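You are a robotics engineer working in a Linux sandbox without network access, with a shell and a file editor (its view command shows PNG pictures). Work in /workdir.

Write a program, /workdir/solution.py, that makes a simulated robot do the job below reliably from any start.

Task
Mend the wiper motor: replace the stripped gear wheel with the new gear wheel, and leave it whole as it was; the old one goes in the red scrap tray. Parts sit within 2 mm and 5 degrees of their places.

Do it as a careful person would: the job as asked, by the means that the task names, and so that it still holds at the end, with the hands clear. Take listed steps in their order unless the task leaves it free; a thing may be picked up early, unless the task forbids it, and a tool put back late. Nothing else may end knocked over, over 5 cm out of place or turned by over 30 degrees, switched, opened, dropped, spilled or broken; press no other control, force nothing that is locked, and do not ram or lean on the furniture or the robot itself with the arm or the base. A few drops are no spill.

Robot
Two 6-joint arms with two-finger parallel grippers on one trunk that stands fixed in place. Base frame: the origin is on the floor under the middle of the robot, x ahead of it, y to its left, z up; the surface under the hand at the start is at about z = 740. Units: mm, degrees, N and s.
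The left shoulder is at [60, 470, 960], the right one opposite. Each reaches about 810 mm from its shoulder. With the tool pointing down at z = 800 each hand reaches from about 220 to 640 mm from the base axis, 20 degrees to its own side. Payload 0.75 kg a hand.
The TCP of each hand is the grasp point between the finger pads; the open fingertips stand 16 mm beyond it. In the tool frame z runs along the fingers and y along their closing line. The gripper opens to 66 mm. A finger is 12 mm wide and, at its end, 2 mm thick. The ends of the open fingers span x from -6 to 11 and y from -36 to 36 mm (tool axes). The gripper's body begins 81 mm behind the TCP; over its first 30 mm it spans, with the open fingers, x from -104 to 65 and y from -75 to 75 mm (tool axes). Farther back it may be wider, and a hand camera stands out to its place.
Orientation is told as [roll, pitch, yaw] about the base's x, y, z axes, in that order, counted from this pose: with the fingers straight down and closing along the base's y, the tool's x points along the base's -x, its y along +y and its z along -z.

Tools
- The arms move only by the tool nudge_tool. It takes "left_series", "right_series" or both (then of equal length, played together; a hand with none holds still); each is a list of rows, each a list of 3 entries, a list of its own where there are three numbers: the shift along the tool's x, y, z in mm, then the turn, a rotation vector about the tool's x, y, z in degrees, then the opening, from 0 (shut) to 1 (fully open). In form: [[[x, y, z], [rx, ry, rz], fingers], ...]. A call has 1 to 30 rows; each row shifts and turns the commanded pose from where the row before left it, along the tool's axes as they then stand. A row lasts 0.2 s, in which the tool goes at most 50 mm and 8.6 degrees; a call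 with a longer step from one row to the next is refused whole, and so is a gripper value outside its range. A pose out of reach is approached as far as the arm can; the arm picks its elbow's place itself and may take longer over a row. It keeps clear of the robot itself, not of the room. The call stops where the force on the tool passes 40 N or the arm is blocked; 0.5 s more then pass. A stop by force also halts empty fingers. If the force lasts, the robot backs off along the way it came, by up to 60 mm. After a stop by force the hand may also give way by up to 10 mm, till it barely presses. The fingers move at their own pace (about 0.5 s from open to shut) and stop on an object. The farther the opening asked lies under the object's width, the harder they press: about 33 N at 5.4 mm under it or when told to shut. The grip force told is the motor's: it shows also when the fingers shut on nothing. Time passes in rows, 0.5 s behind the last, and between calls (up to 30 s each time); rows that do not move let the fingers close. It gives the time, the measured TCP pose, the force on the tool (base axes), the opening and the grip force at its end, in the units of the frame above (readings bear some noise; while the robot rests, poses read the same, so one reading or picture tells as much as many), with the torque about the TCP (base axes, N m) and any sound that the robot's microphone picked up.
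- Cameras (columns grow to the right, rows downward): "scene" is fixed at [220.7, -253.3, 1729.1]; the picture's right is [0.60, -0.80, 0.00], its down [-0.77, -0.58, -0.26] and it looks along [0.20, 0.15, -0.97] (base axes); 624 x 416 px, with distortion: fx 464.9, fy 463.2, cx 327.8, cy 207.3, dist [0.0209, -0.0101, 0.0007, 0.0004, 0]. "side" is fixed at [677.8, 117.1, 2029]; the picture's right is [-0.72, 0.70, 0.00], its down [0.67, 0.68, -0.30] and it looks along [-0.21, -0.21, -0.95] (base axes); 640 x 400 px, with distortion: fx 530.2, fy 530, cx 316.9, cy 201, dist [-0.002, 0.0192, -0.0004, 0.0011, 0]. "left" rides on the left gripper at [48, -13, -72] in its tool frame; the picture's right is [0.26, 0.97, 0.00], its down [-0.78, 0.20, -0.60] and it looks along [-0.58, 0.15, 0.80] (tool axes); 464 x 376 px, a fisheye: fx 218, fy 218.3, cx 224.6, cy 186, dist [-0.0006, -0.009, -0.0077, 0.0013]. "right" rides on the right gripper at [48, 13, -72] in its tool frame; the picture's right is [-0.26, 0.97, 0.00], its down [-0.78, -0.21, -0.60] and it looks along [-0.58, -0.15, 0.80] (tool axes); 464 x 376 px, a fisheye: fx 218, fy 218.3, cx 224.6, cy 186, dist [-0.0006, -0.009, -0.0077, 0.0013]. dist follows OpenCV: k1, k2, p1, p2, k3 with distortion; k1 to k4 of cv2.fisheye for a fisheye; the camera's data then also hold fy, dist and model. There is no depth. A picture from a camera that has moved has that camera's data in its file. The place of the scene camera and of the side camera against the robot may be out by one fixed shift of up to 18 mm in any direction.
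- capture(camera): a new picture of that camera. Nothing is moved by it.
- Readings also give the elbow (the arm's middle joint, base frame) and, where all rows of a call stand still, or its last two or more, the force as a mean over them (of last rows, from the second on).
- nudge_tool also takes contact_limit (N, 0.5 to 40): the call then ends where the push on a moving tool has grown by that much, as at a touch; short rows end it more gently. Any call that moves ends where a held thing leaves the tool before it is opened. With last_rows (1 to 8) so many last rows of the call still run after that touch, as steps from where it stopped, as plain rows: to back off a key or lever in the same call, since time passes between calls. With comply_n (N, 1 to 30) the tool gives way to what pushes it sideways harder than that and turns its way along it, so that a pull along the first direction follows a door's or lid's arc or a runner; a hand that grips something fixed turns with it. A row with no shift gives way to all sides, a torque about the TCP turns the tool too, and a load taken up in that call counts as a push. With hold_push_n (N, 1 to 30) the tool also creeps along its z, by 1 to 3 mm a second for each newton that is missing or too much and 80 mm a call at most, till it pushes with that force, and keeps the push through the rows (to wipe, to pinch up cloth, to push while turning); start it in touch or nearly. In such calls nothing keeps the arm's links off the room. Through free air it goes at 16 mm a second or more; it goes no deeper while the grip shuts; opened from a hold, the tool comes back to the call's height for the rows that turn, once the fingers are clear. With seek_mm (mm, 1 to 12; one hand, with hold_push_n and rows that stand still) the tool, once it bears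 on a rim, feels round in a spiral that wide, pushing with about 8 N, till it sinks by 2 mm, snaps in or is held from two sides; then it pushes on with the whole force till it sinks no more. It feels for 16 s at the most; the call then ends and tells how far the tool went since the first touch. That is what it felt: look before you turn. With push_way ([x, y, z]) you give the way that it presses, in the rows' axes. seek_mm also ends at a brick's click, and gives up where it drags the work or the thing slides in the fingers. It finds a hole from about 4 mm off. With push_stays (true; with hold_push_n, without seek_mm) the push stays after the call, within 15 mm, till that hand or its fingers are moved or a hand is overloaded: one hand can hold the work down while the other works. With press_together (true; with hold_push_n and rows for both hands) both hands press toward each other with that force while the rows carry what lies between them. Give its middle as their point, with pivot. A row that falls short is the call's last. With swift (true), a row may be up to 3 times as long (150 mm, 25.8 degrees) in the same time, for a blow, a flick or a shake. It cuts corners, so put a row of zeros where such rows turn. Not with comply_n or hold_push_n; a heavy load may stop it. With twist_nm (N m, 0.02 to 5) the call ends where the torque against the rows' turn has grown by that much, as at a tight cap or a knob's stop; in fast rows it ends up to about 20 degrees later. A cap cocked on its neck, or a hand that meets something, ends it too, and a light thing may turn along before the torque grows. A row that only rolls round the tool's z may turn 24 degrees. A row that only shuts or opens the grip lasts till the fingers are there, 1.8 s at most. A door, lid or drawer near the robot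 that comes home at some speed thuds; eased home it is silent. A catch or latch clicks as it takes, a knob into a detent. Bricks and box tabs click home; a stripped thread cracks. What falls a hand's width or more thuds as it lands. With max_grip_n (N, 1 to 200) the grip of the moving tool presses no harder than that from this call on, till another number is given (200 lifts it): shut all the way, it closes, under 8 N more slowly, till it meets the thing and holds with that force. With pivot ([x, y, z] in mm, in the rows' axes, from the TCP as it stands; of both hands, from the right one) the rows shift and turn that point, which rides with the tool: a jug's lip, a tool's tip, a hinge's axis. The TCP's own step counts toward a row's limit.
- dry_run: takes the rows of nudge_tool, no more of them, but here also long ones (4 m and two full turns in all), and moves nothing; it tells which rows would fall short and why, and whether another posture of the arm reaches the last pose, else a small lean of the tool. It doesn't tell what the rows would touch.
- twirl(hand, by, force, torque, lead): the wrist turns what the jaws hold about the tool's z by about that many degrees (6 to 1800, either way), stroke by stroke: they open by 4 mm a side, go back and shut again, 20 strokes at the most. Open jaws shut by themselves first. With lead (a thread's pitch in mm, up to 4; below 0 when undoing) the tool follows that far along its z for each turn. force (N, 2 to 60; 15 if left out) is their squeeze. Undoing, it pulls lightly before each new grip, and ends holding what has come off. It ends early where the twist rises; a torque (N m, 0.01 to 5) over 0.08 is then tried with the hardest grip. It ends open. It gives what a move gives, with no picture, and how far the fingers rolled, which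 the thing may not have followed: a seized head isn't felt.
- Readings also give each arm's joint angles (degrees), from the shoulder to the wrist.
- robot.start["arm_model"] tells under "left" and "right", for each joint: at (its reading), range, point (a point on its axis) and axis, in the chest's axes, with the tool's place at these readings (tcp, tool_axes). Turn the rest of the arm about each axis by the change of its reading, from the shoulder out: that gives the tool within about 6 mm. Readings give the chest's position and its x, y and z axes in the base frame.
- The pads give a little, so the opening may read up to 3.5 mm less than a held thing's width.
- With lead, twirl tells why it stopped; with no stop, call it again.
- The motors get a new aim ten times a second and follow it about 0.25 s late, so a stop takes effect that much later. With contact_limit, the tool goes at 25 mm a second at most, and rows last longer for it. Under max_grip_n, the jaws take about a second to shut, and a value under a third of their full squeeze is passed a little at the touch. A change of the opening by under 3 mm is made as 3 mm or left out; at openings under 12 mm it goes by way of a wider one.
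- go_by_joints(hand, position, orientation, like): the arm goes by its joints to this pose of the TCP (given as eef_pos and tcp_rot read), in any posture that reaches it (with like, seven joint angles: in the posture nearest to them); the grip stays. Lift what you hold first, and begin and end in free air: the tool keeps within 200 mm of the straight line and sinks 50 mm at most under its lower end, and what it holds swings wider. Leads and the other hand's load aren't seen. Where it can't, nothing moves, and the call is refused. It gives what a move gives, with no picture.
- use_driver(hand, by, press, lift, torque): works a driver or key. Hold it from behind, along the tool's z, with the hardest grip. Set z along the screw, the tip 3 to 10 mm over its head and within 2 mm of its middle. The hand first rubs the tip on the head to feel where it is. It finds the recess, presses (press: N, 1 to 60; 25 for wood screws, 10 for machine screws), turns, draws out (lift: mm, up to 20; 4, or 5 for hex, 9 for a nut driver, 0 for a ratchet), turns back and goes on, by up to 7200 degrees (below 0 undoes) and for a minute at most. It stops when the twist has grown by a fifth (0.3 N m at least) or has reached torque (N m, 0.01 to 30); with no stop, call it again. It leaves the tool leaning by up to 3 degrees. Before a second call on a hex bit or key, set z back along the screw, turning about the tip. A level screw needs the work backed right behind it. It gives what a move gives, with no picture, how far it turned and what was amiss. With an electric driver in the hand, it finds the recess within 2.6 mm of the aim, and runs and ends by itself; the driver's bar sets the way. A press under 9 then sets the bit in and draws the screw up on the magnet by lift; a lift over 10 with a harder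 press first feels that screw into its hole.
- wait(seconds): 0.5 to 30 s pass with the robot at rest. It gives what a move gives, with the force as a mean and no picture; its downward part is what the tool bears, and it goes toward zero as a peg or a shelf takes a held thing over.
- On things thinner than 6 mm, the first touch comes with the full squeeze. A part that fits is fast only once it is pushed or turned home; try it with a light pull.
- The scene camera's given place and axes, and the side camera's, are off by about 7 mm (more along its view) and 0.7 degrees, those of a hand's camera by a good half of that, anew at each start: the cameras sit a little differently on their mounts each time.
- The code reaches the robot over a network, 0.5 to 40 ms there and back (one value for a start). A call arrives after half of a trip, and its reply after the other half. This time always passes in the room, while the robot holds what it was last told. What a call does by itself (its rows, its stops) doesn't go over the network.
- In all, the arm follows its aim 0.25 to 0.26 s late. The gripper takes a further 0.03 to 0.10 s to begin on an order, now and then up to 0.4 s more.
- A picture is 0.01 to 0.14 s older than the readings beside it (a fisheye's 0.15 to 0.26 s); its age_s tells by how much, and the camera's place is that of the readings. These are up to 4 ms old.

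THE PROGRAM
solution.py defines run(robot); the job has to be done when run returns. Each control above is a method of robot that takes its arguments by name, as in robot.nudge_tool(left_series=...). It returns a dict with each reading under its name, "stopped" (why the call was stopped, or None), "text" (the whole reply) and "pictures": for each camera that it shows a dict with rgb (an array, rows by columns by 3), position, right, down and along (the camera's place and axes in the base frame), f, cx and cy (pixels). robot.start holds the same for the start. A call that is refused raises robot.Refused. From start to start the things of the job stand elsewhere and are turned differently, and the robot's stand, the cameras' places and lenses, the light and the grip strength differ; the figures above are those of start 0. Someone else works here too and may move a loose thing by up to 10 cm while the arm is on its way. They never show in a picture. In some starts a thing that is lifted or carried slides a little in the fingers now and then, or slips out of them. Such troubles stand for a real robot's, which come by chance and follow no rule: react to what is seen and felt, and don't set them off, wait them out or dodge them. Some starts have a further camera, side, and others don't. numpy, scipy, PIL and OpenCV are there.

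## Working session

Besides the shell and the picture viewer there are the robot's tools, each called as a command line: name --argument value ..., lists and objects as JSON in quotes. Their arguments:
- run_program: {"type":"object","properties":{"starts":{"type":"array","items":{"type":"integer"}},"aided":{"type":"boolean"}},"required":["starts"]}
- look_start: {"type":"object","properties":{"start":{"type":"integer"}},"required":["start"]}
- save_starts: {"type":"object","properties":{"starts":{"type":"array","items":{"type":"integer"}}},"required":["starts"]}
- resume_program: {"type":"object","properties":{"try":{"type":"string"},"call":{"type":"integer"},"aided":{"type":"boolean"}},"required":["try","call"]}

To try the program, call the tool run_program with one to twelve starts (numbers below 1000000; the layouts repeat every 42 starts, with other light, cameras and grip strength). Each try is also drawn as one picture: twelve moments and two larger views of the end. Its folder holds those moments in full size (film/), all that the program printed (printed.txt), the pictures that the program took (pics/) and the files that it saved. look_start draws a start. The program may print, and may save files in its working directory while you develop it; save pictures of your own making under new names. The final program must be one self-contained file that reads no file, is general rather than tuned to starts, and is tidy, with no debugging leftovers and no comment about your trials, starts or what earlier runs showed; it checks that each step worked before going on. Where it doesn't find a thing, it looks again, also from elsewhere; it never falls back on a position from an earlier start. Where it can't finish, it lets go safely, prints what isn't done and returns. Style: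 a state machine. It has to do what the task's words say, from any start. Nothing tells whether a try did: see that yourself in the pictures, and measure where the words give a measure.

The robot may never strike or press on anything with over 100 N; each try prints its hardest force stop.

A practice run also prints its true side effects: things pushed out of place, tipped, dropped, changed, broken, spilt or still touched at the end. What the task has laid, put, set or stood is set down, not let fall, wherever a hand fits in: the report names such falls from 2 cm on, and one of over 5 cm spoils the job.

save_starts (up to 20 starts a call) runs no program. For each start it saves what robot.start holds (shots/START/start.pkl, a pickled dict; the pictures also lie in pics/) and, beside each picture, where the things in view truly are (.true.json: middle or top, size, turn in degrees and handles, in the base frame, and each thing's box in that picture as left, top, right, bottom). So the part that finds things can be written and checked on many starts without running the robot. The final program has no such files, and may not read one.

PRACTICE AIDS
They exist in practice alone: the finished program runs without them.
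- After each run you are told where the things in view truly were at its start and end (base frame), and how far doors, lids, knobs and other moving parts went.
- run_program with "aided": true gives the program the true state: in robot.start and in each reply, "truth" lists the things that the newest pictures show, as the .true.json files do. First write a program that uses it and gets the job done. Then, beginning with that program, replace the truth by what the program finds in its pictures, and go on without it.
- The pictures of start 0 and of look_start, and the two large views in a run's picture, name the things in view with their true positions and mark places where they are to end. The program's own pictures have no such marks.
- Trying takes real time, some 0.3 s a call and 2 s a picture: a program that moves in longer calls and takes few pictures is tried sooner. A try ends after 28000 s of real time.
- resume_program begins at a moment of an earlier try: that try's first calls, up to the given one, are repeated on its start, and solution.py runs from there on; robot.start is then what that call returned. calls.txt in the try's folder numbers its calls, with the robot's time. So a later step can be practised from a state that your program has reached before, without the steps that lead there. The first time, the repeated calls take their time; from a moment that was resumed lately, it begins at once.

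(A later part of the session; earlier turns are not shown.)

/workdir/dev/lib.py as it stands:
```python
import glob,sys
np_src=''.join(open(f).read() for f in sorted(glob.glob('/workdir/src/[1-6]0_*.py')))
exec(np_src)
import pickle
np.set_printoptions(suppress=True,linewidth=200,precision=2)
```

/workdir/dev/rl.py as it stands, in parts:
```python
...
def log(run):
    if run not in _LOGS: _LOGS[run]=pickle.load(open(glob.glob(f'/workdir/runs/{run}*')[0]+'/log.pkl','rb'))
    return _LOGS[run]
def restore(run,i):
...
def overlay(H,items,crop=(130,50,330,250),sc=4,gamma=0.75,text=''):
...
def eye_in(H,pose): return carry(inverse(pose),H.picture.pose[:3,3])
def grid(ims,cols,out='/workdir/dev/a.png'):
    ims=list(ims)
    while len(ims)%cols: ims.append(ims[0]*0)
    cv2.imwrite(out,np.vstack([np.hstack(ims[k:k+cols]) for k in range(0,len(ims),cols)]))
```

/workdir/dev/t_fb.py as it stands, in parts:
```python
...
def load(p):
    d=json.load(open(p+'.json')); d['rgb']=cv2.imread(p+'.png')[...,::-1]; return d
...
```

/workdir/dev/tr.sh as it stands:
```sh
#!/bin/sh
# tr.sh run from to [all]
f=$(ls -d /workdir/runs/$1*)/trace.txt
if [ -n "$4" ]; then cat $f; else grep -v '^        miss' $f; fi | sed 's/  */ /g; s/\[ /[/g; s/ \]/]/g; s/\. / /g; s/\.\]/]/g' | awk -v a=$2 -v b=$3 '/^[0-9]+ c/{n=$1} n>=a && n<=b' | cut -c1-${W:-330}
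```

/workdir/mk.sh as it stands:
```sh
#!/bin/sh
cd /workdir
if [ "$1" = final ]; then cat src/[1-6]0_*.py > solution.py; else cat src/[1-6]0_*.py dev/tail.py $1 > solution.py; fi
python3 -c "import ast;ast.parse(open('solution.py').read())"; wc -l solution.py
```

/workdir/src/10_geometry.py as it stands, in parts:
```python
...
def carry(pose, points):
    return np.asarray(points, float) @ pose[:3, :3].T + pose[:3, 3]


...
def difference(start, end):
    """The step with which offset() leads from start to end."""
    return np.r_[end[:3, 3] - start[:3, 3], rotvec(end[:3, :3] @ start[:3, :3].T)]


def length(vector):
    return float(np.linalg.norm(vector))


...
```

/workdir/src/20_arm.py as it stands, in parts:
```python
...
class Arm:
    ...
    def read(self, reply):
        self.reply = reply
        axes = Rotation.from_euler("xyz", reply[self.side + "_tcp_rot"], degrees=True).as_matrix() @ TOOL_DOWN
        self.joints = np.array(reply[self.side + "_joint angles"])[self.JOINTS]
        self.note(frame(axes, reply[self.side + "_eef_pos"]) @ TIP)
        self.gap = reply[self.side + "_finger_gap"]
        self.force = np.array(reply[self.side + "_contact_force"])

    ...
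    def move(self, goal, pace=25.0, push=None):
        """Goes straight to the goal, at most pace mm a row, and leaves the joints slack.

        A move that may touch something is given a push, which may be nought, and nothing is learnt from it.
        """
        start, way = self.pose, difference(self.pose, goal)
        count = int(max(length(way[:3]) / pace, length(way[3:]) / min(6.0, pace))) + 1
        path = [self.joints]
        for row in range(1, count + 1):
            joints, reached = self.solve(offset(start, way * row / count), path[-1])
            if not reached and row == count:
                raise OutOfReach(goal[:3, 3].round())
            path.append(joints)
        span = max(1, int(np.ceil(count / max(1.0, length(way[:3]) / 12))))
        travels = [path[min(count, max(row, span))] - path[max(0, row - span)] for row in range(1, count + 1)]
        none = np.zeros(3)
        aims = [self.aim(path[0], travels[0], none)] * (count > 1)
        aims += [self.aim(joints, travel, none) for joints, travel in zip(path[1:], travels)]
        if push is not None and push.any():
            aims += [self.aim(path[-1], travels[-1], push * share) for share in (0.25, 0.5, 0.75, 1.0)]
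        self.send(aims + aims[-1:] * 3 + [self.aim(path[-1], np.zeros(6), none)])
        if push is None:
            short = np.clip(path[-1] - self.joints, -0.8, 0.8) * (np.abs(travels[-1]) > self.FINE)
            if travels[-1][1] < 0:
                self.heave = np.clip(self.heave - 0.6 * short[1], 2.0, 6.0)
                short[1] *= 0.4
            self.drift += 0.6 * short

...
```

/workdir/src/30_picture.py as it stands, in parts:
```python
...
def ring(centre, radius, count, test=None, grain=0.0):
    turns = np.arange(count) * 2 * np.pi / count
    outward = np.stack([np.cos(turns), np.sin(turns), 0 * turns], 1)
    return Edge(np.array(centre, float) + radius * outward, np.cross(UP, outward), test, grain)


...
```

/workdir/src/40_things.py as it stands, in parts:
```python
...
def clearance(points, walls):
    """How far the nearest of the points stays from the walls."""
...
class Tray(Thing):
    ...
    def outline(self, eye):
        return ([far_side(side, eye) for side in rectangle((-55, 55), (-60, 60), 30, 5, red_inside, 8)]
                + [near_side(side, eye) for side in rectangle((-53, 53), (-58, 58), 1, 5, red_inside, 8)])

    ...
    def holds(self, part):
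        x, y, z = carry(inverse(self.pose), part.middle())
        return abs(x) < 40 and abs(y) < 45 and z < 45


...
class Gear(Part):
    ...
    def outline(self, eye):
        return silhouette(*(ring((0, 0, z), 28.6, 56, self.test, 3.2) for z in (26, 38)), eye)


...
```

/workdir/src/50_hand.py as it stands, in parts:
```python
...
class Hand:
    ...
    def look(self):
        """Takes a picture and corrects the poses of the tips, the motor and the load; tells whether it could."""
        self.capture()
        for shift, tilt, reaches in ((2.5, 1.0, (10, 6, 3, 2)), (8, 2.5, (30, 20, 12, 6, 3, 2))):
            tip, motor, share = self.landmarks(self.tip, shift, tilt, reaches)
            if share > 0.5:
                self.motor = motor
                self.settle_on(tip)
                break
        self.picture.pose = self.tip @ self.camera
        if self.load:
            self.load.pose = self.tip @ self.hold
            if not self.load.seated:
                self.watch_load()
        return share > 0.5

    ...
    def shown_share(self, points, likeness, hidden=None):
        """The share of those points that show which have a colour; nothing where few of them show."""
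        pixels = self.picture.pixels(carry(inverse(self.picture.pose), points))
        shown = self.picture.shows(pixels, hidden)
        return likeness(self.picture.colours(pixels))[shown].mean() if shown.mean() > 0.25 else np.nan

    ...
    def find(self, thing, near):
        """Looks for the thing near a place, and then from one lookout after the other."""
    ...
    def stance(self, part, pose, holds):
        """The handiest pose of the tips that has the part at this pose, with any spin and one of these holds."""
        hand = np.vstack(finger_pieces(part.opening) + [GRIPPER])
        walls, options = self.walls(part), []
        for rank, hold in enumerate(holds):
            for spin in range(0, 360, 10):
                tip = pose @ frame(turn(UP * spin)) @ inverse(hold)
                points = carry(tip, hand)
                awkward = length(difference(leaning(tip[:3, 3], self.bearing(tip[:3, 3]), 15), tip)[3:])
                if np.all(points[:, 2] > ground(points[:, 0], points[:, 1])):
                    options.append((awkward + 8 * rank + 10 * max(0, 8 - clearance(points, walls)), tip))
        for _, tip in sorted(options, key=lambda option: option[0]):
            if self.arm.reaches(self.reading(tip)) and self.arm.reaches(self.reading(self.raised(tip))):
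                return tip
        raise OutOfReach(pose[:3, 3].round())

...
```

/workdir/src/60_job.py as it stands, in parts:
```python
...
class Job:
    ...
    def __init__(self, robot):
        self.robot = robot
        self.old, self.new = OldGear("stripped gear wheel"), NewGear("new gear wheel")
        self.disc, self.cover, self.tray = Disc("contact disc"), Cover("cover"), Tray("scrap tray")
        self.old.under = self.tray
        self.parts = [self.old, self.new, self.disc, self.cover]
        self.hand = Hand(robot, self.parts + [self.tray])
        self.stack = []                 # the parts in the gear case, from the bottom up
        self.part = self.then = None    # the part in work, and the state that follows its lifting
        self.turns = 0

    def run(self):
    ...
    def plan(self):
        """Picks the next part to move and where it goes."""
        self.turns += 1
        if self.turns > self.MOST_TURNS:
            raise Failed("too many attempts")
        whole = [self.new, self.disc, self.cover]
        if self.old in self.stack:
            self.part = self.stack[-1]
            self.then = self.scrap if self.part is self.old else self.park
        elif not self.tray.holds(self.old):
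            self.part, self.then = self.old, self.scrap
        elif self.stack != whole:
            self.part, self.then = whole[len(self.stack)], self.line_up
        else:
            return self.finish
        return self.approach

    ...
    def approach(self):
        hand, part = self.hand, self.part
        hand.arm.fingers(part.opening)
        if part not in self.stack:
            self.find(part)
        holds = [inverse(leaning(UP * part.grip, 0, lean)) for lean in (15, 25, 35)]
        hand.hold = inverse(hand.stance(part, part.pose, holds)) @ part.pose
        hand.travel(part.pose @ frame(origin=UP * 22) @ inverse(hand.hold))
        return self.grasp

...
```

```bash
cd /workdir && python3 - <<'EOF'
s=open('src/60_job.py').read()
s=s.replace('''        elif not self.tray.holds(self.old):''','''        elif not self.scrapped:''')
s=s.replace('''        self.turns = 0
''','''        self.scrapped, self.turns = False, 0
''')
s=s.replace('''        else:
            self.find(part)
        return self.plan
''','''        elif part is self.old and self.in_tray():
            part.pose, self.scrapped = None, True
        else:
            self.find(part)
        return self.plan

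    def in_tray(self):
        """Whether the old wheel shows in the scrap tray."""
        self.find(self.tray)
        inside = np.array([(x, y, 22) for x in range(-44, 45, 4) for y in range(-48, 49, 4)])
        return self.hand.shown_share(carry(self.tray.pose, inside), self.old.likeness) > 0.08
''')
open('src/60_job.py','w').write(s)
s=open('src/50_hand.py').read()
s=s.replace('''            if not self.load.seated:
''','''            if not self.load.seated and not isinstance(self.load, Gear):
''')
s=s.replace("options.append((awkward + 8 * rank + 10 * max(0, 8 - clearance(points, walls)), tip))",
"""crowded = max(0, 8 - clearance(points, walls))
                    options.append((awkward + 8 * rank + 10 * crowded + 20 * (spin != 0), tip))""")
open('src/50_hand.py','w').write(s)
s=open('src/20_arm.py').read()
s=s.replace('''        A move that may touch something is given a push, which may be nought, and nothing is learnt from it.
''','''        A move that may touch something is given a push, which may be nought; if it is held up, it teaches nothing.
''')
s=s.replace('''        if push is None:
            short =''','''        if push is None or (not push.any() and length(difference(self.pose, goal)[:3]) < 0.35 * length(way[:3])):
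            short =''')
open('src/20_arm.py','w').write(s)
EOF
./mk.sh
```

```text
1317 solution.py
```

run_program --starts '[0,1,2,3,4,5]' --aided true

```text
start 0: the program ran to its end; ended at 468 s after 391 calls; force stops 0; side effects: none; picture: runs/014_start0/film.png
truly, at the start (base frame, mm): new gear wheel middle [321.0, -183.0, 779.0], turned -94.0 degrees; gear case cover middle [427.0, -41.0, 805.0], turned -90.0 degrees; scrap top [507.0, -265.0, 756.0], turned -90.0 degrees; red scrap tray middle [507.0, -265.0, 767.0], turned -90.0 degrees; wiper motor middle [442.0, -87.0, 778.0], turned -90.0 degrees; yellow work board middle [452.0, -60.0, 761.0], turned -90.0 degrees
truly, at the end (base frame, mm): new gear wheel middle [428.0, -40.0, 783.0], turned -94.0 degrees; gear case cover middle [428.0, -40.0, 805.0], turned -87.0 degrees; stripped gear wheel middle [509.0, -263.0, 783.0], turned -108.0 degrees; scrap top [507.0, -265.0, 756.0], turned -90.0 degrees; wiper motor middle [442.0, -87.0, 778.0], turned -91.0 degrees; yellow work board middle [452.0, -60.0, 761.0], turned -90.0 degrees; red scrap tray middle [507.0, -265.0, 767.0], turned -90.0 degrees
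new gear wheel seat 0.97 [-0.5 -0.4  1.3 -0.6  0.2  0. ]
contact disc seat 0.75 [-0.   0.3 -0.3 -0.1 -0.6 -0. ]
cover seat 0.96 [-0.1  0.   0.1 -0.2 -0.2  0. ]
done: the new gear wheel is in, the case is closed and the old wheel is in the scrap tray
appr:cov park:cov appr:con park:con appr:str scra:str appr:new appr:new appr:new appr:new appr:new appr:new appr:new appr:new appr:new appr:new appr:new inse:new appr:con inse:con appr:cov inse:cov fini:cov looks 169

start 1: the program ran to its end; ended at 387 s after 320 calls; force stops 0; side effects: none; picture: runs/014_start1/film.png
truly, at the start (base frame, mm): new gear wheel middle [336.0, -230.0, 779.0], turned 155.0 degrees; gear case cover middle [377.0, 9.0, 805.0], turned -90.0 degrees; scrap top [457.0, -215.0, 756.0], turned -90.0 degrees; wiper motor middle [392.0, -37.0, 778.0], turned -90.0 degrees; yellow work board middle [402.0, -10.0, 761.0], turned -90.0 degrees; red scrap tray middle [457.0, -215.0, 767.0], turned -90.0 degrees; wiper motor leaflet middle [723.0, 11.0, 873.0], turned -97.0 degrees
truly, at the end (base frame, mm): new gear wheel middle [336.0, -231.0, 779.0], turned 155.0 degrees; contact disc middle [321.0, 97.0, 758.0], turned -70.0 degrees; gear case cover middle [301.0, -76.0, 762.0], turned -92.0 degrees; stripped gear wheel middle [458.0, -214.0, 783.0], turned -122.0 degrees; scrap top [457.0, -215.0, 756.0], turned -90.0 degrees; red scrap tray middle [457.0, -215.0, 767.0], turned -90.0 degrees; wiper motor middle [391.0, -37.0, 778.0], turned -90.0 degrees; yellow work board middle [402.0, -10.0, 761.0], turned -90.0 degrees
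cannot go on: Failed too many attempts
not done
appr:cov park:cov appr:con park:con appr:str scra:str appr:new appr:new appr:new appr:new appr:new appr:new appr:new appr:new appr:new appr:new appr:new appr:new appr:new appr:new appr:new appr:new appr:new appr:new appr:new appr:new appr:new give:new looks 130

start 2: the program ran to its end; ended at 380 s after 309 calls; force stops 0; side effects: none; picture: runs/014_start2/film.png
truly, at the start (base frame, mm): new gear wheel middle [330.0, -309.0, 779.0], turned -136.0 degrees; gear case cover middle [427.0, -41.0, 805.0], turned -90.0 degrees; scrap top [507.0, -265.0, 756.0], turned -90.0 degrees; wiper motor middle [442.0, -87.0, 778.0], turned -90.0 degrees; yellow work board middle [452.0, -60.0, 761.0], turned -90.0 degrees; red scrap tray middle [507.0, -265.0, 767.0], turned -90.0 degrees
truly, at the end (base frame, mm): new gear wheel middle [330.0, -310.0, 779.0], turned -135.0 degrees; contact disc middle [354.0, -114.0, 758.0], turned -89.0 degrees; gear case cover middle [383.0, 67.0, 762.0], turned -88.0 degrees; stripped gear wheel middle [507.0, -266.0, 783.0], turned -109.0 degrees; scrap top [507.0, -265.0, 756.0], turned -90.0 degrees; red scrap tray middle [507.0, -265.0, 767.0], turned -90.0 degrees; wiper motor middle [441.0, -87.0, 778.0], turned -90.0 degrees; yellow work board middle [452.0, -60.0, 761.0], turned -90.0 degrees
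cannot go on: Failed too many attempts
not done
appr:cov park:cov appr:con park:con appr:str scra:str appr:new appr:new appr:new appr:new appr:new appr:new appr:new appr:new appr:new appr:new appr:new appr:new appr:new appr:new appr:new appr:new appr:new appr:new appr:new appr:new appr:new give:new looks 125

start 3: the program ran to its end; ended at 424 s after 338 calls; force stops 0; side effects: none; picture: runs/014_start3/film.png
truly, at the start (base frame, mm): new gear wheel middle [312.0, -53.0, 779.0], turned 109.0 degrees; gear case cover middle [427.0, 9.0, 805.0], turned -90.0 degrees; scrap top [507.0, -215.0, 756.0], turned -90.0 degrees; wiper motor middle [442.0, -37.0, 778.0], turned -90.0 degrees; red scrap tray middle [507.0, -215.0, 767.0], turned -90.0 degrees; yellow work board middle [452.0, -10.0, 761.0], turned -90.0 degrees
truly, at the end (base frame, mm): new gear wheel middle [427.0, 10.0, 783.0], turned 108.0 degrees; gear case cover middle [427.0, 9.0, 805.0], turned -89.0 degrees; stripped gear wheel middle [509.0, -213.0, 783.0], turned -88.0 degrees; scrap top [507.0, -215.0, 756.0], turned -90.0 degrees; wiper motor middle [441.0, -37.0, 778.0], turned -91.0 degrees; yellow work board middle [452.0, -10.0, 761.0], turned -90.0 degrees; red scrap tray middle [507.0, -215.0, 767.0], turned -90.0 degrees
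new gear wheel seat 0.97 [-0.6 -0.7  1.6 -0.4  0.   0. ]
contact disc seat 0.76 [ 0.3  0.4 -0.1 -0.1  0.1  0. ]
cover seat 0.94 [-0.2  0.1 -0.1 -0.3 -0.3 -0. ]
done: the new gear wheel is in, the case is closed and the old wheel is in the scrap tray
appr:cov park:cov appr:con park:con appr:str scra:str appr:new appr:new appr:new appr:new appr:new appr:new appr:new appr:new inse:new appr:con inse:con appr:cov inse:cov fini:cov looks 145

start 4: the program ran to its end; ended at 394 s after 319 calls; force stops 0; side effects: none; picture: runs/014_start4/film.png
truly, at the start (base frame, mm): new gear wheel middle [326.0, -181.0, 779.0], turned -90.0 degrees; gear case cover middle [427.0, -41.0, 805.0], turned -90.0 degrees; scrap top [507.0, -265.0, 756.0], turned -90.0 degrees; wiper motor middle [442.0, -87.0, 778.0], turned -90.0 degrees; yellow work board middle [452.0, -60.0, 761.0], turned -90.0 degrees; red scrap tray middle [507.0, -265.0, 767.0], turned -90.0 degrees
truly, at the end (base frame, mm): new gear wheel middle [427.0, -41.0, 783.0], turned -89.0 degrees; gear case cover middle [427.0, -41.0, 805.0], turned -92.0 degrees; stripped gear wheel middle [511.0, -264.0, 783.0], turned -119.0 degrees; scrap top [507.0, -266.0, 756.0], turned -90.0 degrees; wiper motor middle [441.0, -88.0, 778.0], turned -91.0 degrees; yellow work board middle [451.0, -61.0, 761.0], turned -90.0 degrees; red scrap tray middle [507.0, -266.0, 767.0], turned -90.0 degrees
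new gear wheel seat 0.97 [-0.3 -0.1  1.   0.  -0.2 -0. ]
contact disc seat 0.79 [-0.3 -0.6  0.1 -0.1 -0.2 -0. ]
cover seat 0.96 [-0.   0.1  0.1 -0.1 -0.6 -0. ]
done: the new gear wheel is in, the case is closed and the old wheel is in the scrap tray
appr:cov park:cov appr:con park:con appr:str scra:str appr:new appr:new appr:new appr:new appr:new appr:new appr:new inse:new appr:con inse:con appr:cov inse:cov fini:cov looks 137

start 5: the program ran to its end; ended at 339 s after 264 calls; force stops 0; side effects: none; picture: runs/014_start5/film.png
truly, at the start (base frame, mm): new gear wheel middle [330.0, -132.0, 779.0], turned 21.0 degrees; gear case cover middle [427.0, -41.0, 805.0], turned -90.0 degrees; scrap top [507.0, -265.0, 756.0], turned -90.0 degrees; wiper motor middle [442.0, -87.0, 778.0], turned -90.0 degrees; yellow work board middle [452.0, -60.0, 761.0], turned -90.0 degrees; red scrap tray middle [507.0, -265.0, 767.0], turned -90.0 degrees
truly, at the end (base frame, mm): new gear wheel middle [427.0, -41.0, 783.0], turned 27.0 degrees; gear case cover middle [427.0, -42.0, 805.0], turned -89.0 degrees; stripped gear wheel middle [511.0, -263.0, 783.0], turned -118.0 degrees; scrap top [507.0, -265.0, 756.0], turned -90.0 degrees; wiper motor middle [441.0, -88.0, 778.0], turned -90.0 degrees; yellow work board middle [452.0, -60.0, 761.0], turned -90.0 degrees; red scrap tray middle [507.0, -265.0, 767.0], turned -90.0 degrees
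new gear wheel seat 0.97 [-0.3 -0.2  1.  -0.1 -0.   0. ]
contact disc seat 0.77 [-0.2  0.3 -0.   0.1 -0.1  0. ]
cover seat 0.96 [-0.1  0.   0.1 -0.1 -0.4 -0. ]
done: the new gear wheel is in, the case is closed and the old wheel is in the scrap tray
appr:cov park:cov appr:con park:con appr:str scra:str appr:new appr:new inse:new appr:con inse:con appr:cov inse:cov fini:cov looks 114
```

```bash
cd /workdir; cat > dev/tv.sh <<'EOF'
#!/bin/sh
# compact trace: tv.sh run from to
W=400 /workdir/dev/tr.sh $1 $2 $3 all | grep -v '^== \(plan\|grasp\)' | sed 's/ p [0-9.]* push None.*//; s/ drift.*//; s/ w\[.*\]\/[0-9]*//; s/ err \[[^]]*\]//; s/ mot \[[^]]*\]//; s/ c[0-9]* / /; s/array//g; s/\(push -\?[0-9]*\)\.[0-9]*/\1/' | awk '/^ miss/{m=$0;next}{print $0 m; m=""}' | cut -c1-${W:-230}
EOF
chmod +x dev/tv.sh; n=$(grep -n 'approach new' runs/014_start5/trace.txt | head -1 | cut -d: -f1); sed -n "$n,\$p" runs/014_start5/trace.txt | grep -m1 '^[0-9]* c' | cut -c1-20; dev/tv.sh 014_start5 56 114
```

```text
47 c116 approach tip
56 grasp tip [-97.7 -89.9 800.8] lm 0.79 F [-0.7 -0.5 0.4] g 35.7 [] n[330, -133, 779]/0
 new gear wheel True [('new', 0.59)] (([-95.1, -89.9, 790]), ([-0., 0]))
57 grasp tip [-95.2 -90.6 796.1] lm 0.68 F [0.2 0.1 1.3] g 35.7 [] n[330, -133, 779]/0 miss [-0.2 -0.5 0.1 0.1 0.2 -0.4]
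 new gear wheel True [('new', 0.6)] (([-94.9, -89.9, 790]), ([-0., 0]))
58 grasp tip [-95.3 -90.5 796.2] lm 0.69 F [-1.1 -1.2 0.8] g 16.7 [] n[330, -133, 779]/1
 new gear wheel False [('new', 0.46)] (([-94.9, -89.9, 790]), ([-0., 0]))
== pick_up new gear wheel t 185.3
59 pick_up tip [-96.7 -91.5 808.2] lm 0.78 F [-1.4 -0.1 -1.1] g 16.7 new foot [-96.2 -91.1 -17.2] ax [0 1.1] hold [-0.5 0.1 0.6] [-14.8 0.6] [] n[328, -134, 791]/2 miss [-1.4 -1.1 -2.8 -0 0.3 0.1]
== line_up new gear wheel t 188.2
60 line_up tip [-0.8 -0.3 871] lm 0.95 F [-1.6 -1.4 -1.3] g 16.7 new foot [-0.2 1.5 44.3] ax [0.1 0.1] hold [-0.5 0.1 0.6] [-14.8 0.6] [] n[424, -43, 855]/2 miss [0 1 1.4 0.1 0.4 0.1]
== insert new gear wheel t 193.8
61 insert tip [-0 -0.4 834.3] lm 0.93 F [-1.6 -1.1 -0.4] g 16.7 new foot [0.8 0.8 7.6] ax [-0.2 -0.1] hold [-0.5 0.1 0.6] [-14.8 0.6] [] n[425, -43, 818]/2 miss [0.6 0.6 1.5 0.1 -0.1 0.1]
62 insert tip [-2.6 -2 830.3] lm 0.94 F [-3.3 -3.4 0.4] g 16.7 new foot [-2.3 -0.6 3.6] ax [0.5 -0.2] hold [-0.5 0.1 0.6] [-14.8 0.6] [] n[422, -45, 814]/3 miss [-1.9 -0.8 0.7 0.2 0.4 0.2]
63 insert tip [-0.9 -1.4 828.6] lm 0.93 F [-3 -3.1 -1.2] g 16.7 new foot [-0.2 -0.3 1.9] ax [0 0.2] hold [-0.5 0.1 0.6] [-14.8 0.6] [] n[424, -44, 813]/2 miss [-0.3 0 -1.1 -0 0.1 0.1]
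64 insert tip [0.2 -0.5 824.6] lm 0.93 F [1.1 2.2 0.5] g 16.7 new foot [1 0.8 -2.1] ax [-0.1 -0.1] hold [-0.5 0.1 0.6] [-14.8 0.6] [] n[425, -42, 809]/3 miss [1.4 1.4 1.4 0.3 -0.2 0.2] p 2 push -0
== push_home new gear wheel t 203.7
65 push_home tip [1.6 0.8 817.5] lm 0.93 F [-1 -2.4 0.4] g 16.7 new foot [2.6 2.2 -9.3] ax [-0.4 -0.5] hold [-0.5 0.1 0.6] [-14.8 0.6] [] n[426, -42, 801]/2 miss [2.1 0.9 2.5 0.3 -0.3 0.3] p 2.5 push -0
66 push_home tip [0.8 0.6 809.3] lm 0.90 F [-1.4 -1.3 -0.5] g 16.7 new foot [1.7 1.6 -17.5] ax [-0.3 -0.3] hold [-0.5 0.1 0.6] [-14.8 0.6] [] n[426, -42, 794]/2 miss [1.6 1.2 2.3 0.3 -0.2 0.4] p 2.5 push -0
67 push_home tip [0.8 0.8 806.1] lm 0.88 F [0.9 -0.5 3.7] g 16.7 new foot [2 1.8 -20.7] ax [-0.6 -0.4] hold [-0.5 0.1 0.6] [-14.8 0.6] [] n[426, -42, 790]/3 miss [1.8 1.2 5.6 0.5 -0.6 0.4] p 2.5 push -0
68 push_home tip [0.9 0.7 804.6] lm 0.88 F [0.1 0.6 4.3] g 16.7 new foot [1.9 1.7 -22.1] ax [-0.4 -0.4] hold [-0.5 0.1 0.6] [-14.8 0.6] [] n[426, -42, 789]/2 miss [1.8 1.8 4.4 0.4 -0.4 0.5] p 2.5 push -0
69 push_home tip [0.6 1.2 799.7] lm 0.89 F [1.8 1.3 0.2] g 16.7 new foot [1.7 1.9 -27.1] ax [-0.5 -0.1] hold [-0.5 0.1 0.6] [-14.8 0.6] [] n[426, -42, 784]/2 miss [1.3 1.7 -0.6 0.1 -0.5 0.6] p 2.5 push 5
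70 push_home tip [0.5 1.1 799.7] lm 0.89 F [3.6 3.6 -3.8] g 16.7 new foot [1.7 1.9 -27] ax [-0.6 -0.2] hold [-0.5 0.1 0.6] [-14.8 0.6] [] n[426, -42, 784]/2 miss [1.2 1.6 -0.6 0.2 -0.6 0.5] p 2.5 push 3
== let_go new gear wheel t 219.0
== check new gear wheel t 224.8 miss [-2.8 -0.8 -3.9 -0.2 0.2 0.4]
71 check tip [-2.2 0 818.1] lm 0.87 F [-2.7 -2.8 0] g 35.7 [] n[426, -42, 783]/1
== approach contact disc t 224.8
72 approach tip [112.3 -16 825.6] lm 0.80 F [-3.6 -2.8 0.1] g 43.7 [('new', 0.97)] c[539, -58, 758]/0 miss [-1 0.7 -0.5 -0.1 0.3 0.5]
 contact disc True [('con', 0.93)] (([113.3, -16.6, 761]), ([-0., -0]))
73 approach tip [112.7 -15.2 826] lm 0.76 F [3.4 1.6 1.2] g 43.7 [] c[539, -58, 758]/0 miss [-1 1.5 -0.2 0 -0.1 0.3]
 contact disc True [('con', 0.96)] (([113.4, -16.7, 761]), ([-0., -0]))
74 grasp tip [113.3 -14.6 780.6] lm 0.52 F [-5.7 -5.9 0.6] g 43.7 [] c[539, -58, 758]/0 miss [0.7 1.5 2.2 0.2 -0.1 -0.2]
 contact disc True [('con', 0.79)] (([112.9, -15.2, 761]), ([-0., -0]))
75 grasp tip [112.4 -15.2 760.7] lm 0.42 F [3 2.1 0.5] g 43.7 [] c[539, -58, 758]/0 miss [-0.4 -0 -2.3 -0 0.1 0.1]
 contact disc True [('con', 0.75)] (([112.8, -15.9, 761]), ([-0., -0]))
76 grasp tip [113 -15.8 757] lm 0.40 F [0.9 1.4 3] g 43.5 [] c[540, -58, 758]/0 miss [-0.1 0.1 -1 0.1 0 -0]
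 contact disc True [('con', 0.74)] (([113.8, -15.4, 761]), ([-0., 0]))
77 grasp tip [113.6 -14.8 759.5] lm 0.40 F [0.7 -0.1 0.1] g 43.7 [] c[540, -58, 758]/0 miss [-0.5 0.5 1.6 0.1 0.1 0.1]
 contact disc True [('con', 0.73)] (([114 , -15.5, 761]), ([-0., 0]))
78 grasp tip [113.9 -14.6 759.8] lm 0.40 F [-0.7 -1.2 0.3] g 43.7 [] c[540, -58, 758]/0 miss [-0.2 0.6 2.1 0 -0 0]
 contact disc True [('con', 0.72)] (([113.8, -15 , 761]), ([-0., 0]))
79 grasp tip [114.6 -14.2 760.1] lm 0.40 F [-7.1 -5.3 1.1] g 43.7 [] c[540, -58, 758]/0 miss [0.6 0.5 2.4 0.2 -0.1 -0]
80 grasp tip [115.1 -14.4 760.2] lm 0.44 F [-6.2 -6.1 0.2] g 25.3 [] c[540, -58, 759]/0
 contact disc True [('con', 0.68)] (([113.9, -15.3, 761]), ([-0., -0]))
== pick_up contact disc t 246.2
81 pick_up tip [115.5 -14 772.8] lm 0.52 F [-6.5 -6.4 0.8] g 25.3 con foot [114.2 -16.1 -15.8] ax [0.5 1.9] hold [2.6 -0 1] [-16.3 0.1] [('con', 0.64)] c[541, -57, 774]/0 miss [0.7 0.5 -0.6 0.2 -0.2 -0]
== line_up contact disc t 248.9
82 line_up tip [3.6 1.9 834.9] lm 0.93 F [-0.3 -0.3 0.5] g 25.3 con foot [2.1 0.5 45.2] ax [-0.3 -0.6] hold [2.8 -0 0.6] [-16 -0.1] [('con', 0.8)] c[428, -42, 834]/2 miss [0.5 0.1 -1.2 -0 0 -0]
== insert contact disc t 254.4
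83 insert tip [0.5 0.2 822.7] lm 0.91 F [-4 -2.7 -0.4] g 25.3 con foot [-1.2 -1.8 33.3] ax [0.6 1.1] hold [3 -0 0.2] [-16.9 -0] [('con', 0.81)] c[425, -44, 822]/1 miss [-0.7 -1.6 -1.7 -0.3 -0 0.1]
84 insert tip [1.9 1 822.1] lm 0.92 F [-1.7 -2.5 -0.5] g 25.3 con foot [0.2 -0.9 32.9] ax [-0.1 -0.1] hold [3.1 0 -0.1] [-16.7 -0] [('con', 0.78)] c[427, -43, 821]/2 miss [0.6 -1 2 -0 -0.2 -0.3]
85 insert tip [0.2 1.5 818.6] lm 0.90 F [-1.4 -0.4 0.8] g 25.3 con foot [-1.6 -0.6 29.3] ax [0.5 0.4] hold [3.1 0.1 0] [-17 -0.1] [('con', 0.77)] c[425, -42, 818]/2 miss [-1.4 -0.5 -1.4 -0.1 0.3 0.2]
86 insert tip [2.3 2.7 819.7] lm 0.90 F [1 1.5 -0.4] g 25.3 con foot [0.6 0.6 30.5] ax [-0.1 -0.2] hold [3.1 0.1 -0.1] [-16.9 -0.1] [('con', 0.77)] c[427, -41, 819]/2 miss [0.4 0.5 -0.7 0.1 -0 0.1]
87 insert tip [0.4 2.8 821.4] lm 0.91 F [-2.5 -1.5 -0.3] g 25.3 con foot [-1.3 0.8 32.1] ax [0.1 0.1] hold [3.1 0.1 0.1] [-17 -0.1] [('con', 0.78)] c[425, -41, 821]/2 miss [-1.3 0.5 1.5 0.1 -0 0.1]
88 insert tip [2.1 1.6 820.8] lm 0.91 F [-0.3 -0.4 0.8] g 25.3 con foot [0.5 -0.5 31.6] ax [-0.2 0.1] hold [3.1 0 -0] [-16.8 0] [('con', 0.8)] c[427, -42, 820]/2 miss [0.6 -0.6 0.6 -0.2 -0.1 0.1]
89 insert tip [1.4 2.4 813.1] lm 0.88 F [-0.5 0.5 0.6] g 25.3 con foot [-0.3 0.1 24.2] ax [-0.3 -0.2] hold [3.2 0.1 -0.4] [-16.5 0.1] [('con', 0.75)] c[426, -42, 812]/2 miss [0.1 0 -0.5 0 -0 -0.1] p 2 push -0
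== push_home contact disc t 267.6
90 push_home tip [1.8 2.9 804.4] lm 0.88 F [-0.4 -0.5 -0.2] g 25.3 con foot [0.1 0.5 15.5] ax [-0.2 -0.3] hold [3.2 0.1 -0.4] [-16.5 0.1] [] c[427, -41, 804]/2 miss [0 0.4 1.2 0.3 -0.1 0.1] p 2.5 push -0
91 push_home tip [1.4 2.6 801.9] lm 0.88 F [-3.2 -2 1.4] g 25.3 con foot [-0.2 0.2 13] ax [-0 -0.1] hold [3.2 0.1 -0.4] [-16.5 0.1] [] c[426, -41, 801]/2 miss [-0.2 0.5 1.5 0.1 -0 0] p 2.5 push -0
92 push_home tip [1.6 2.8 801.8] lm 0.89 F [-1.9 -1.2 2.1] g 25.3 con foot [-0.2 0.3 13] ax [-0 -0.2] hold [3.2 0.1 -0.4] [-16.5 0.1] [] c[426, -41, 801]/2 miss [0.1 0.7 1.5 0.2 0 0] p 2.5 push -0
93 push_home tip [1.5 2.9 801.2] lm 0.86 F [-0.7 -0.5 4.7] g 25.3 con foot [-0.2 0.4 12.4] ax [-0 -0.2] hold [3.2 0.1 -0.4] [-16.5 0.1] [] c[426, -41, 800]/1 miss [0.1 0.2 0.8 0.2 -0 0] p 2.5 push 4
94 push_home tip [1.4 2.8 801.3] lm 0.87 F [-0.9 -1.5 0.8] g 25.3 con foot [-0.3 0.3 12.5] ax [0.1 -0.1] hold [3.2 0.1 -0.4] [-16.5 0.1] [] c[426, -41, 801]/1 miss [-0.4 0 1.1 0.1 0.1 0.1] p 2.5 push 3
== let_go contact disc t 278.9
== check contact disc t 284.7 miss [-1.3 -0.5 -1.7 -0.2 0.3 -0.1]
95 check tip [0.3 1.7 821.5] lm 0.89 F [-2.6 -2.2 1.2] g 44.4 [] c[426, -41, 801]/1
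== approach cover t 284.7
96 approach tip [-43.3 107 828.6] lm 0.87 F [-1.6 -3.4 0.4] g 55.3 [('con', 0.77)] g[383, 66, 762]/0 miss [1.3 -0.2 -0.5 -0.2 0 -0.2]
 cover True [('cov', 1.0)] (([-43.8, 107.3, 761]), ([-0., -0]))
97 approach tip [-43 108.4 828.7] lm 0.89 F [-3.5 -5.5 0] g 55.3 [] g[383, 66, 762]/0 miss [1.1 0.9 2.8 0.2 -0.3 -0.1]
 cover True [('cov', 1.0)] (([-43.8, 107.3, 761]), ([-0., -0]))
98 grasp tip [-43.3 107.2 782.8] lm 0.90 F [0.9 1 1.1] g 55.3 [] g[383, 66, 762]/0 miss [0.5 -0.1 -2.6 0.1 0.2 -0.2]
 cover True [('cov', 1.0)] (([-43.7, 107.2, 761]), ([-0., -0]))
99 grasp tip [-42.7 108.1 772.3] lm 0.88 F [-0.8 -2 -0.3] g 55.3 [] g[383, 66, 762]/0 miss [1.3 1.1 1.9 0.2 0.1 0.2]
 cover True [('cov', 1.0)] (([-43.6, 107.2, 761]), ([-0., -0]))
100 grasp tip [-43.7 107.9 763] lm 0.81 F [0.9 1.3 1.2] g 55.3 [] g[383, 66, 762]/0 miss [-0.1 0.2 -2.5 -0.3 -0.3 0.2]
 cover True [('cov', 1.0)] (([-43.7, 107.2, 761]), ([-0., -0]))
101 grasp tip [-43.7 106.5 765.2] lm 0.80 F [-1.6 -3.3 1.5] g 55.3 [] g[383, 65, 762]/0 miss [-0 -0.7 0.1 0.2 -0 0.2]
 cover True [('cov', 1.0)] (([-43.9, 106.9, 761]), ([-0., -0]))
102 grasp tip [-43.7 106.7 766.3] lm 0.79 F [-3.6 -6.7 0.3] g 36.9 [] g[383, 65, 764]/0
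 cover True [('cov', 0.98)] (([-42.8, 107.7, 761]), ([-0., -0]))
== pick_up cover t 302.9
103 pick_up tip [-42.6 107.1 779] lm 0.89 F [-0.8 -1.2 0.4] g 36.9 cov foot [-41.5 106.9 -18.1] ax [-0.5 1.3] hold [-0.4 0 -0.3] [-15.6 0.2] [('cov', 0.98)] g[384, 66, 776]/0 miss [1.3 0.6 -2.3 -0.1 -0.1 0.1]
== line_up cover t 305.6
104 line_up tip [-1.9 -1 840.5] lm 0.97 F [-1.9 -2.7 -0.7] g 36.9 cov foot [-2 -0.5 45.1] ax [-0.1 -0.2] hold [-0.3 -0 -0.5] [-15.5 0.1] [('cov', 0.95)] g[425, -43, 837]/1 miss [-1.8 -0.6 0.7 0.3 -0.2 0.3]
== insert cover t 311.2
105 insert tip [-1.4 -0.6 822] lm 0.94 F [-2.5 -2.9 0.1] g 36.9 cov foot [-1.1 -0.1 26.8] ax [0.1 0.2] hold [-0.7 0 -0.5] [-16.2 0.1] [('cov', 0.9)] g[425, -42, 819]/1 miss [-0.6 -0.6 2.2 0.4 -0.3 0.1]
106 insert tip [-0.5 -0.6 818] lm 0.91 F [-2.6 -2.7 0.3] g 36.9 cov foot [-0.3 -0.1 22.9] ax [0.1 0.1] hold [-0.7 0.1 -0.5] [-16.2 0.1] [('cov', 0.9)] g[426, -43, 815]/1 miss [-0 -0.2 1.8 -0.1 0 0.1]
107 insert tip [-0.8 -0.4 810.2] lm 0.95 F [-1.5 -0.8 -0.5] g 36.9 cov foot [-0.5 -0.2 14.8] ax [-0.4 -0.9] hold [-0.1 -0 -0.4] [-15.2 0.1] [('cov', 0.86)] g[426, -42, 807]/2 miss [-0.1 0.3 0.9 0.1 0 -0.2] p 2 push -0
== push_home cover t 318.9
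108 push_home tip [-0.6 -0.2 808.9] lm 0.95 F [-0.7 -1 2.7] g 36.9 cov foot [-0.4 -0.2 13.5] ax [-0.2 -0.1] hold [-0.1 -0 -0.4] [-15.2 0.1] [] g[426, -42, 806]/1 miss [-0.1 0.1 2 0.1 -0.2 -0.1] p 2.5 push -0
109 push_home tip [-0.2 0.1 808.7] lm 0.95 F [-1.4 -2.7 4.5] g 36.9 cov foot [-0 0.1 13.3] ax [-0.2 -0.1] hold [-0.1 -0 -0.4] [-15.2 0.1] [] g[426, -42, 806]/1 miss [-0 0.1 1.7 0.1 -0.1 0.1] p 2.5 push 5
 REPLY 254 1.0]] | heard: snap
110 push_home tip [-0.3 0.1 807.6] lm 0.95 F [-2.7 -2.4 4] g 36.9 cov foot [-0.1 0.1 12.2] ax [-0.1 -0.1] hold [-0.1 -0 -0.4] [-15.2 0.1] [] g[426, -42, 805]/1 miss [0.2 0.3 0.9 0.1 -0.1 -0] p 2.5 push 10
111 push_home tip [-0.6 -0.1 805.6] lm 0.95 F [-3.1 -2.2 -0.7] g 37.1 cov foot [-0.5 -0.2 10.2] ax [0.1 0.1] hold [-0.1 -0 -0.4] [-15.2 0.1] [] g[426, -42, 805]/1 miss [-0.1 -0.3 -1.1 -0.1 0.2 -0.2] p 2.5 push 28
== let_go cover t 328.6
== check cover t 334.3 miss [-1.3 -1.7 -3.7 -0.2 0.2 -0.3]
112 check tip [-3.8 -0.5 824.2] lm 0.96 F [-1.2 -1 0.1] g 55.1 [] g[427, -42, 805]/1
== finish cover t 334.3
113 finish tip [-110 -129.5 950.3] lm 0.88 F [0 0 -0.5] g 66.0 [('cov', 0.96)] g[427, -42, 805]/1 miss [-0.3 0.6 -0.9 0.2 -0.3 0.2]
```

```bash
cd /workdir && cat > /tmp/a.py <<'EOF'
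exec(open('/workdir/dev/rl.py').read())
ims=[]
def pick(run,tag,k,load=None):
    idx=[i for i,e in enumerate(log(run)) if e['tag']==tag and e['poses']['stripped gear wheel'] is None and i>30 and (e['load']==load)]
    return idx[k]
for run,i in (('014_start5',57),('014_start5',58),('014_start5',63),('014_start2',pick('014_start2','grasp',0)),('014_start1',pick('014_start1','grasp',0)),('014_start4',pick('014_start4','insert',1,'new gear wheel'))):
    J,H,e=restore(run,i); pose=J.new.pose
    ims.append(overlay(H,[(pose,J.new.outline(eye_in(H,pose)),(0,160,0)),(pose,[ring((0,0,54),8.8,20)],(255,0,0))],(150,70,320,220),3,1.3,f'{run} {i}'))
grid(ims,3)
EOF
python3 /tmp/a.py
```

```text
(no output)
```

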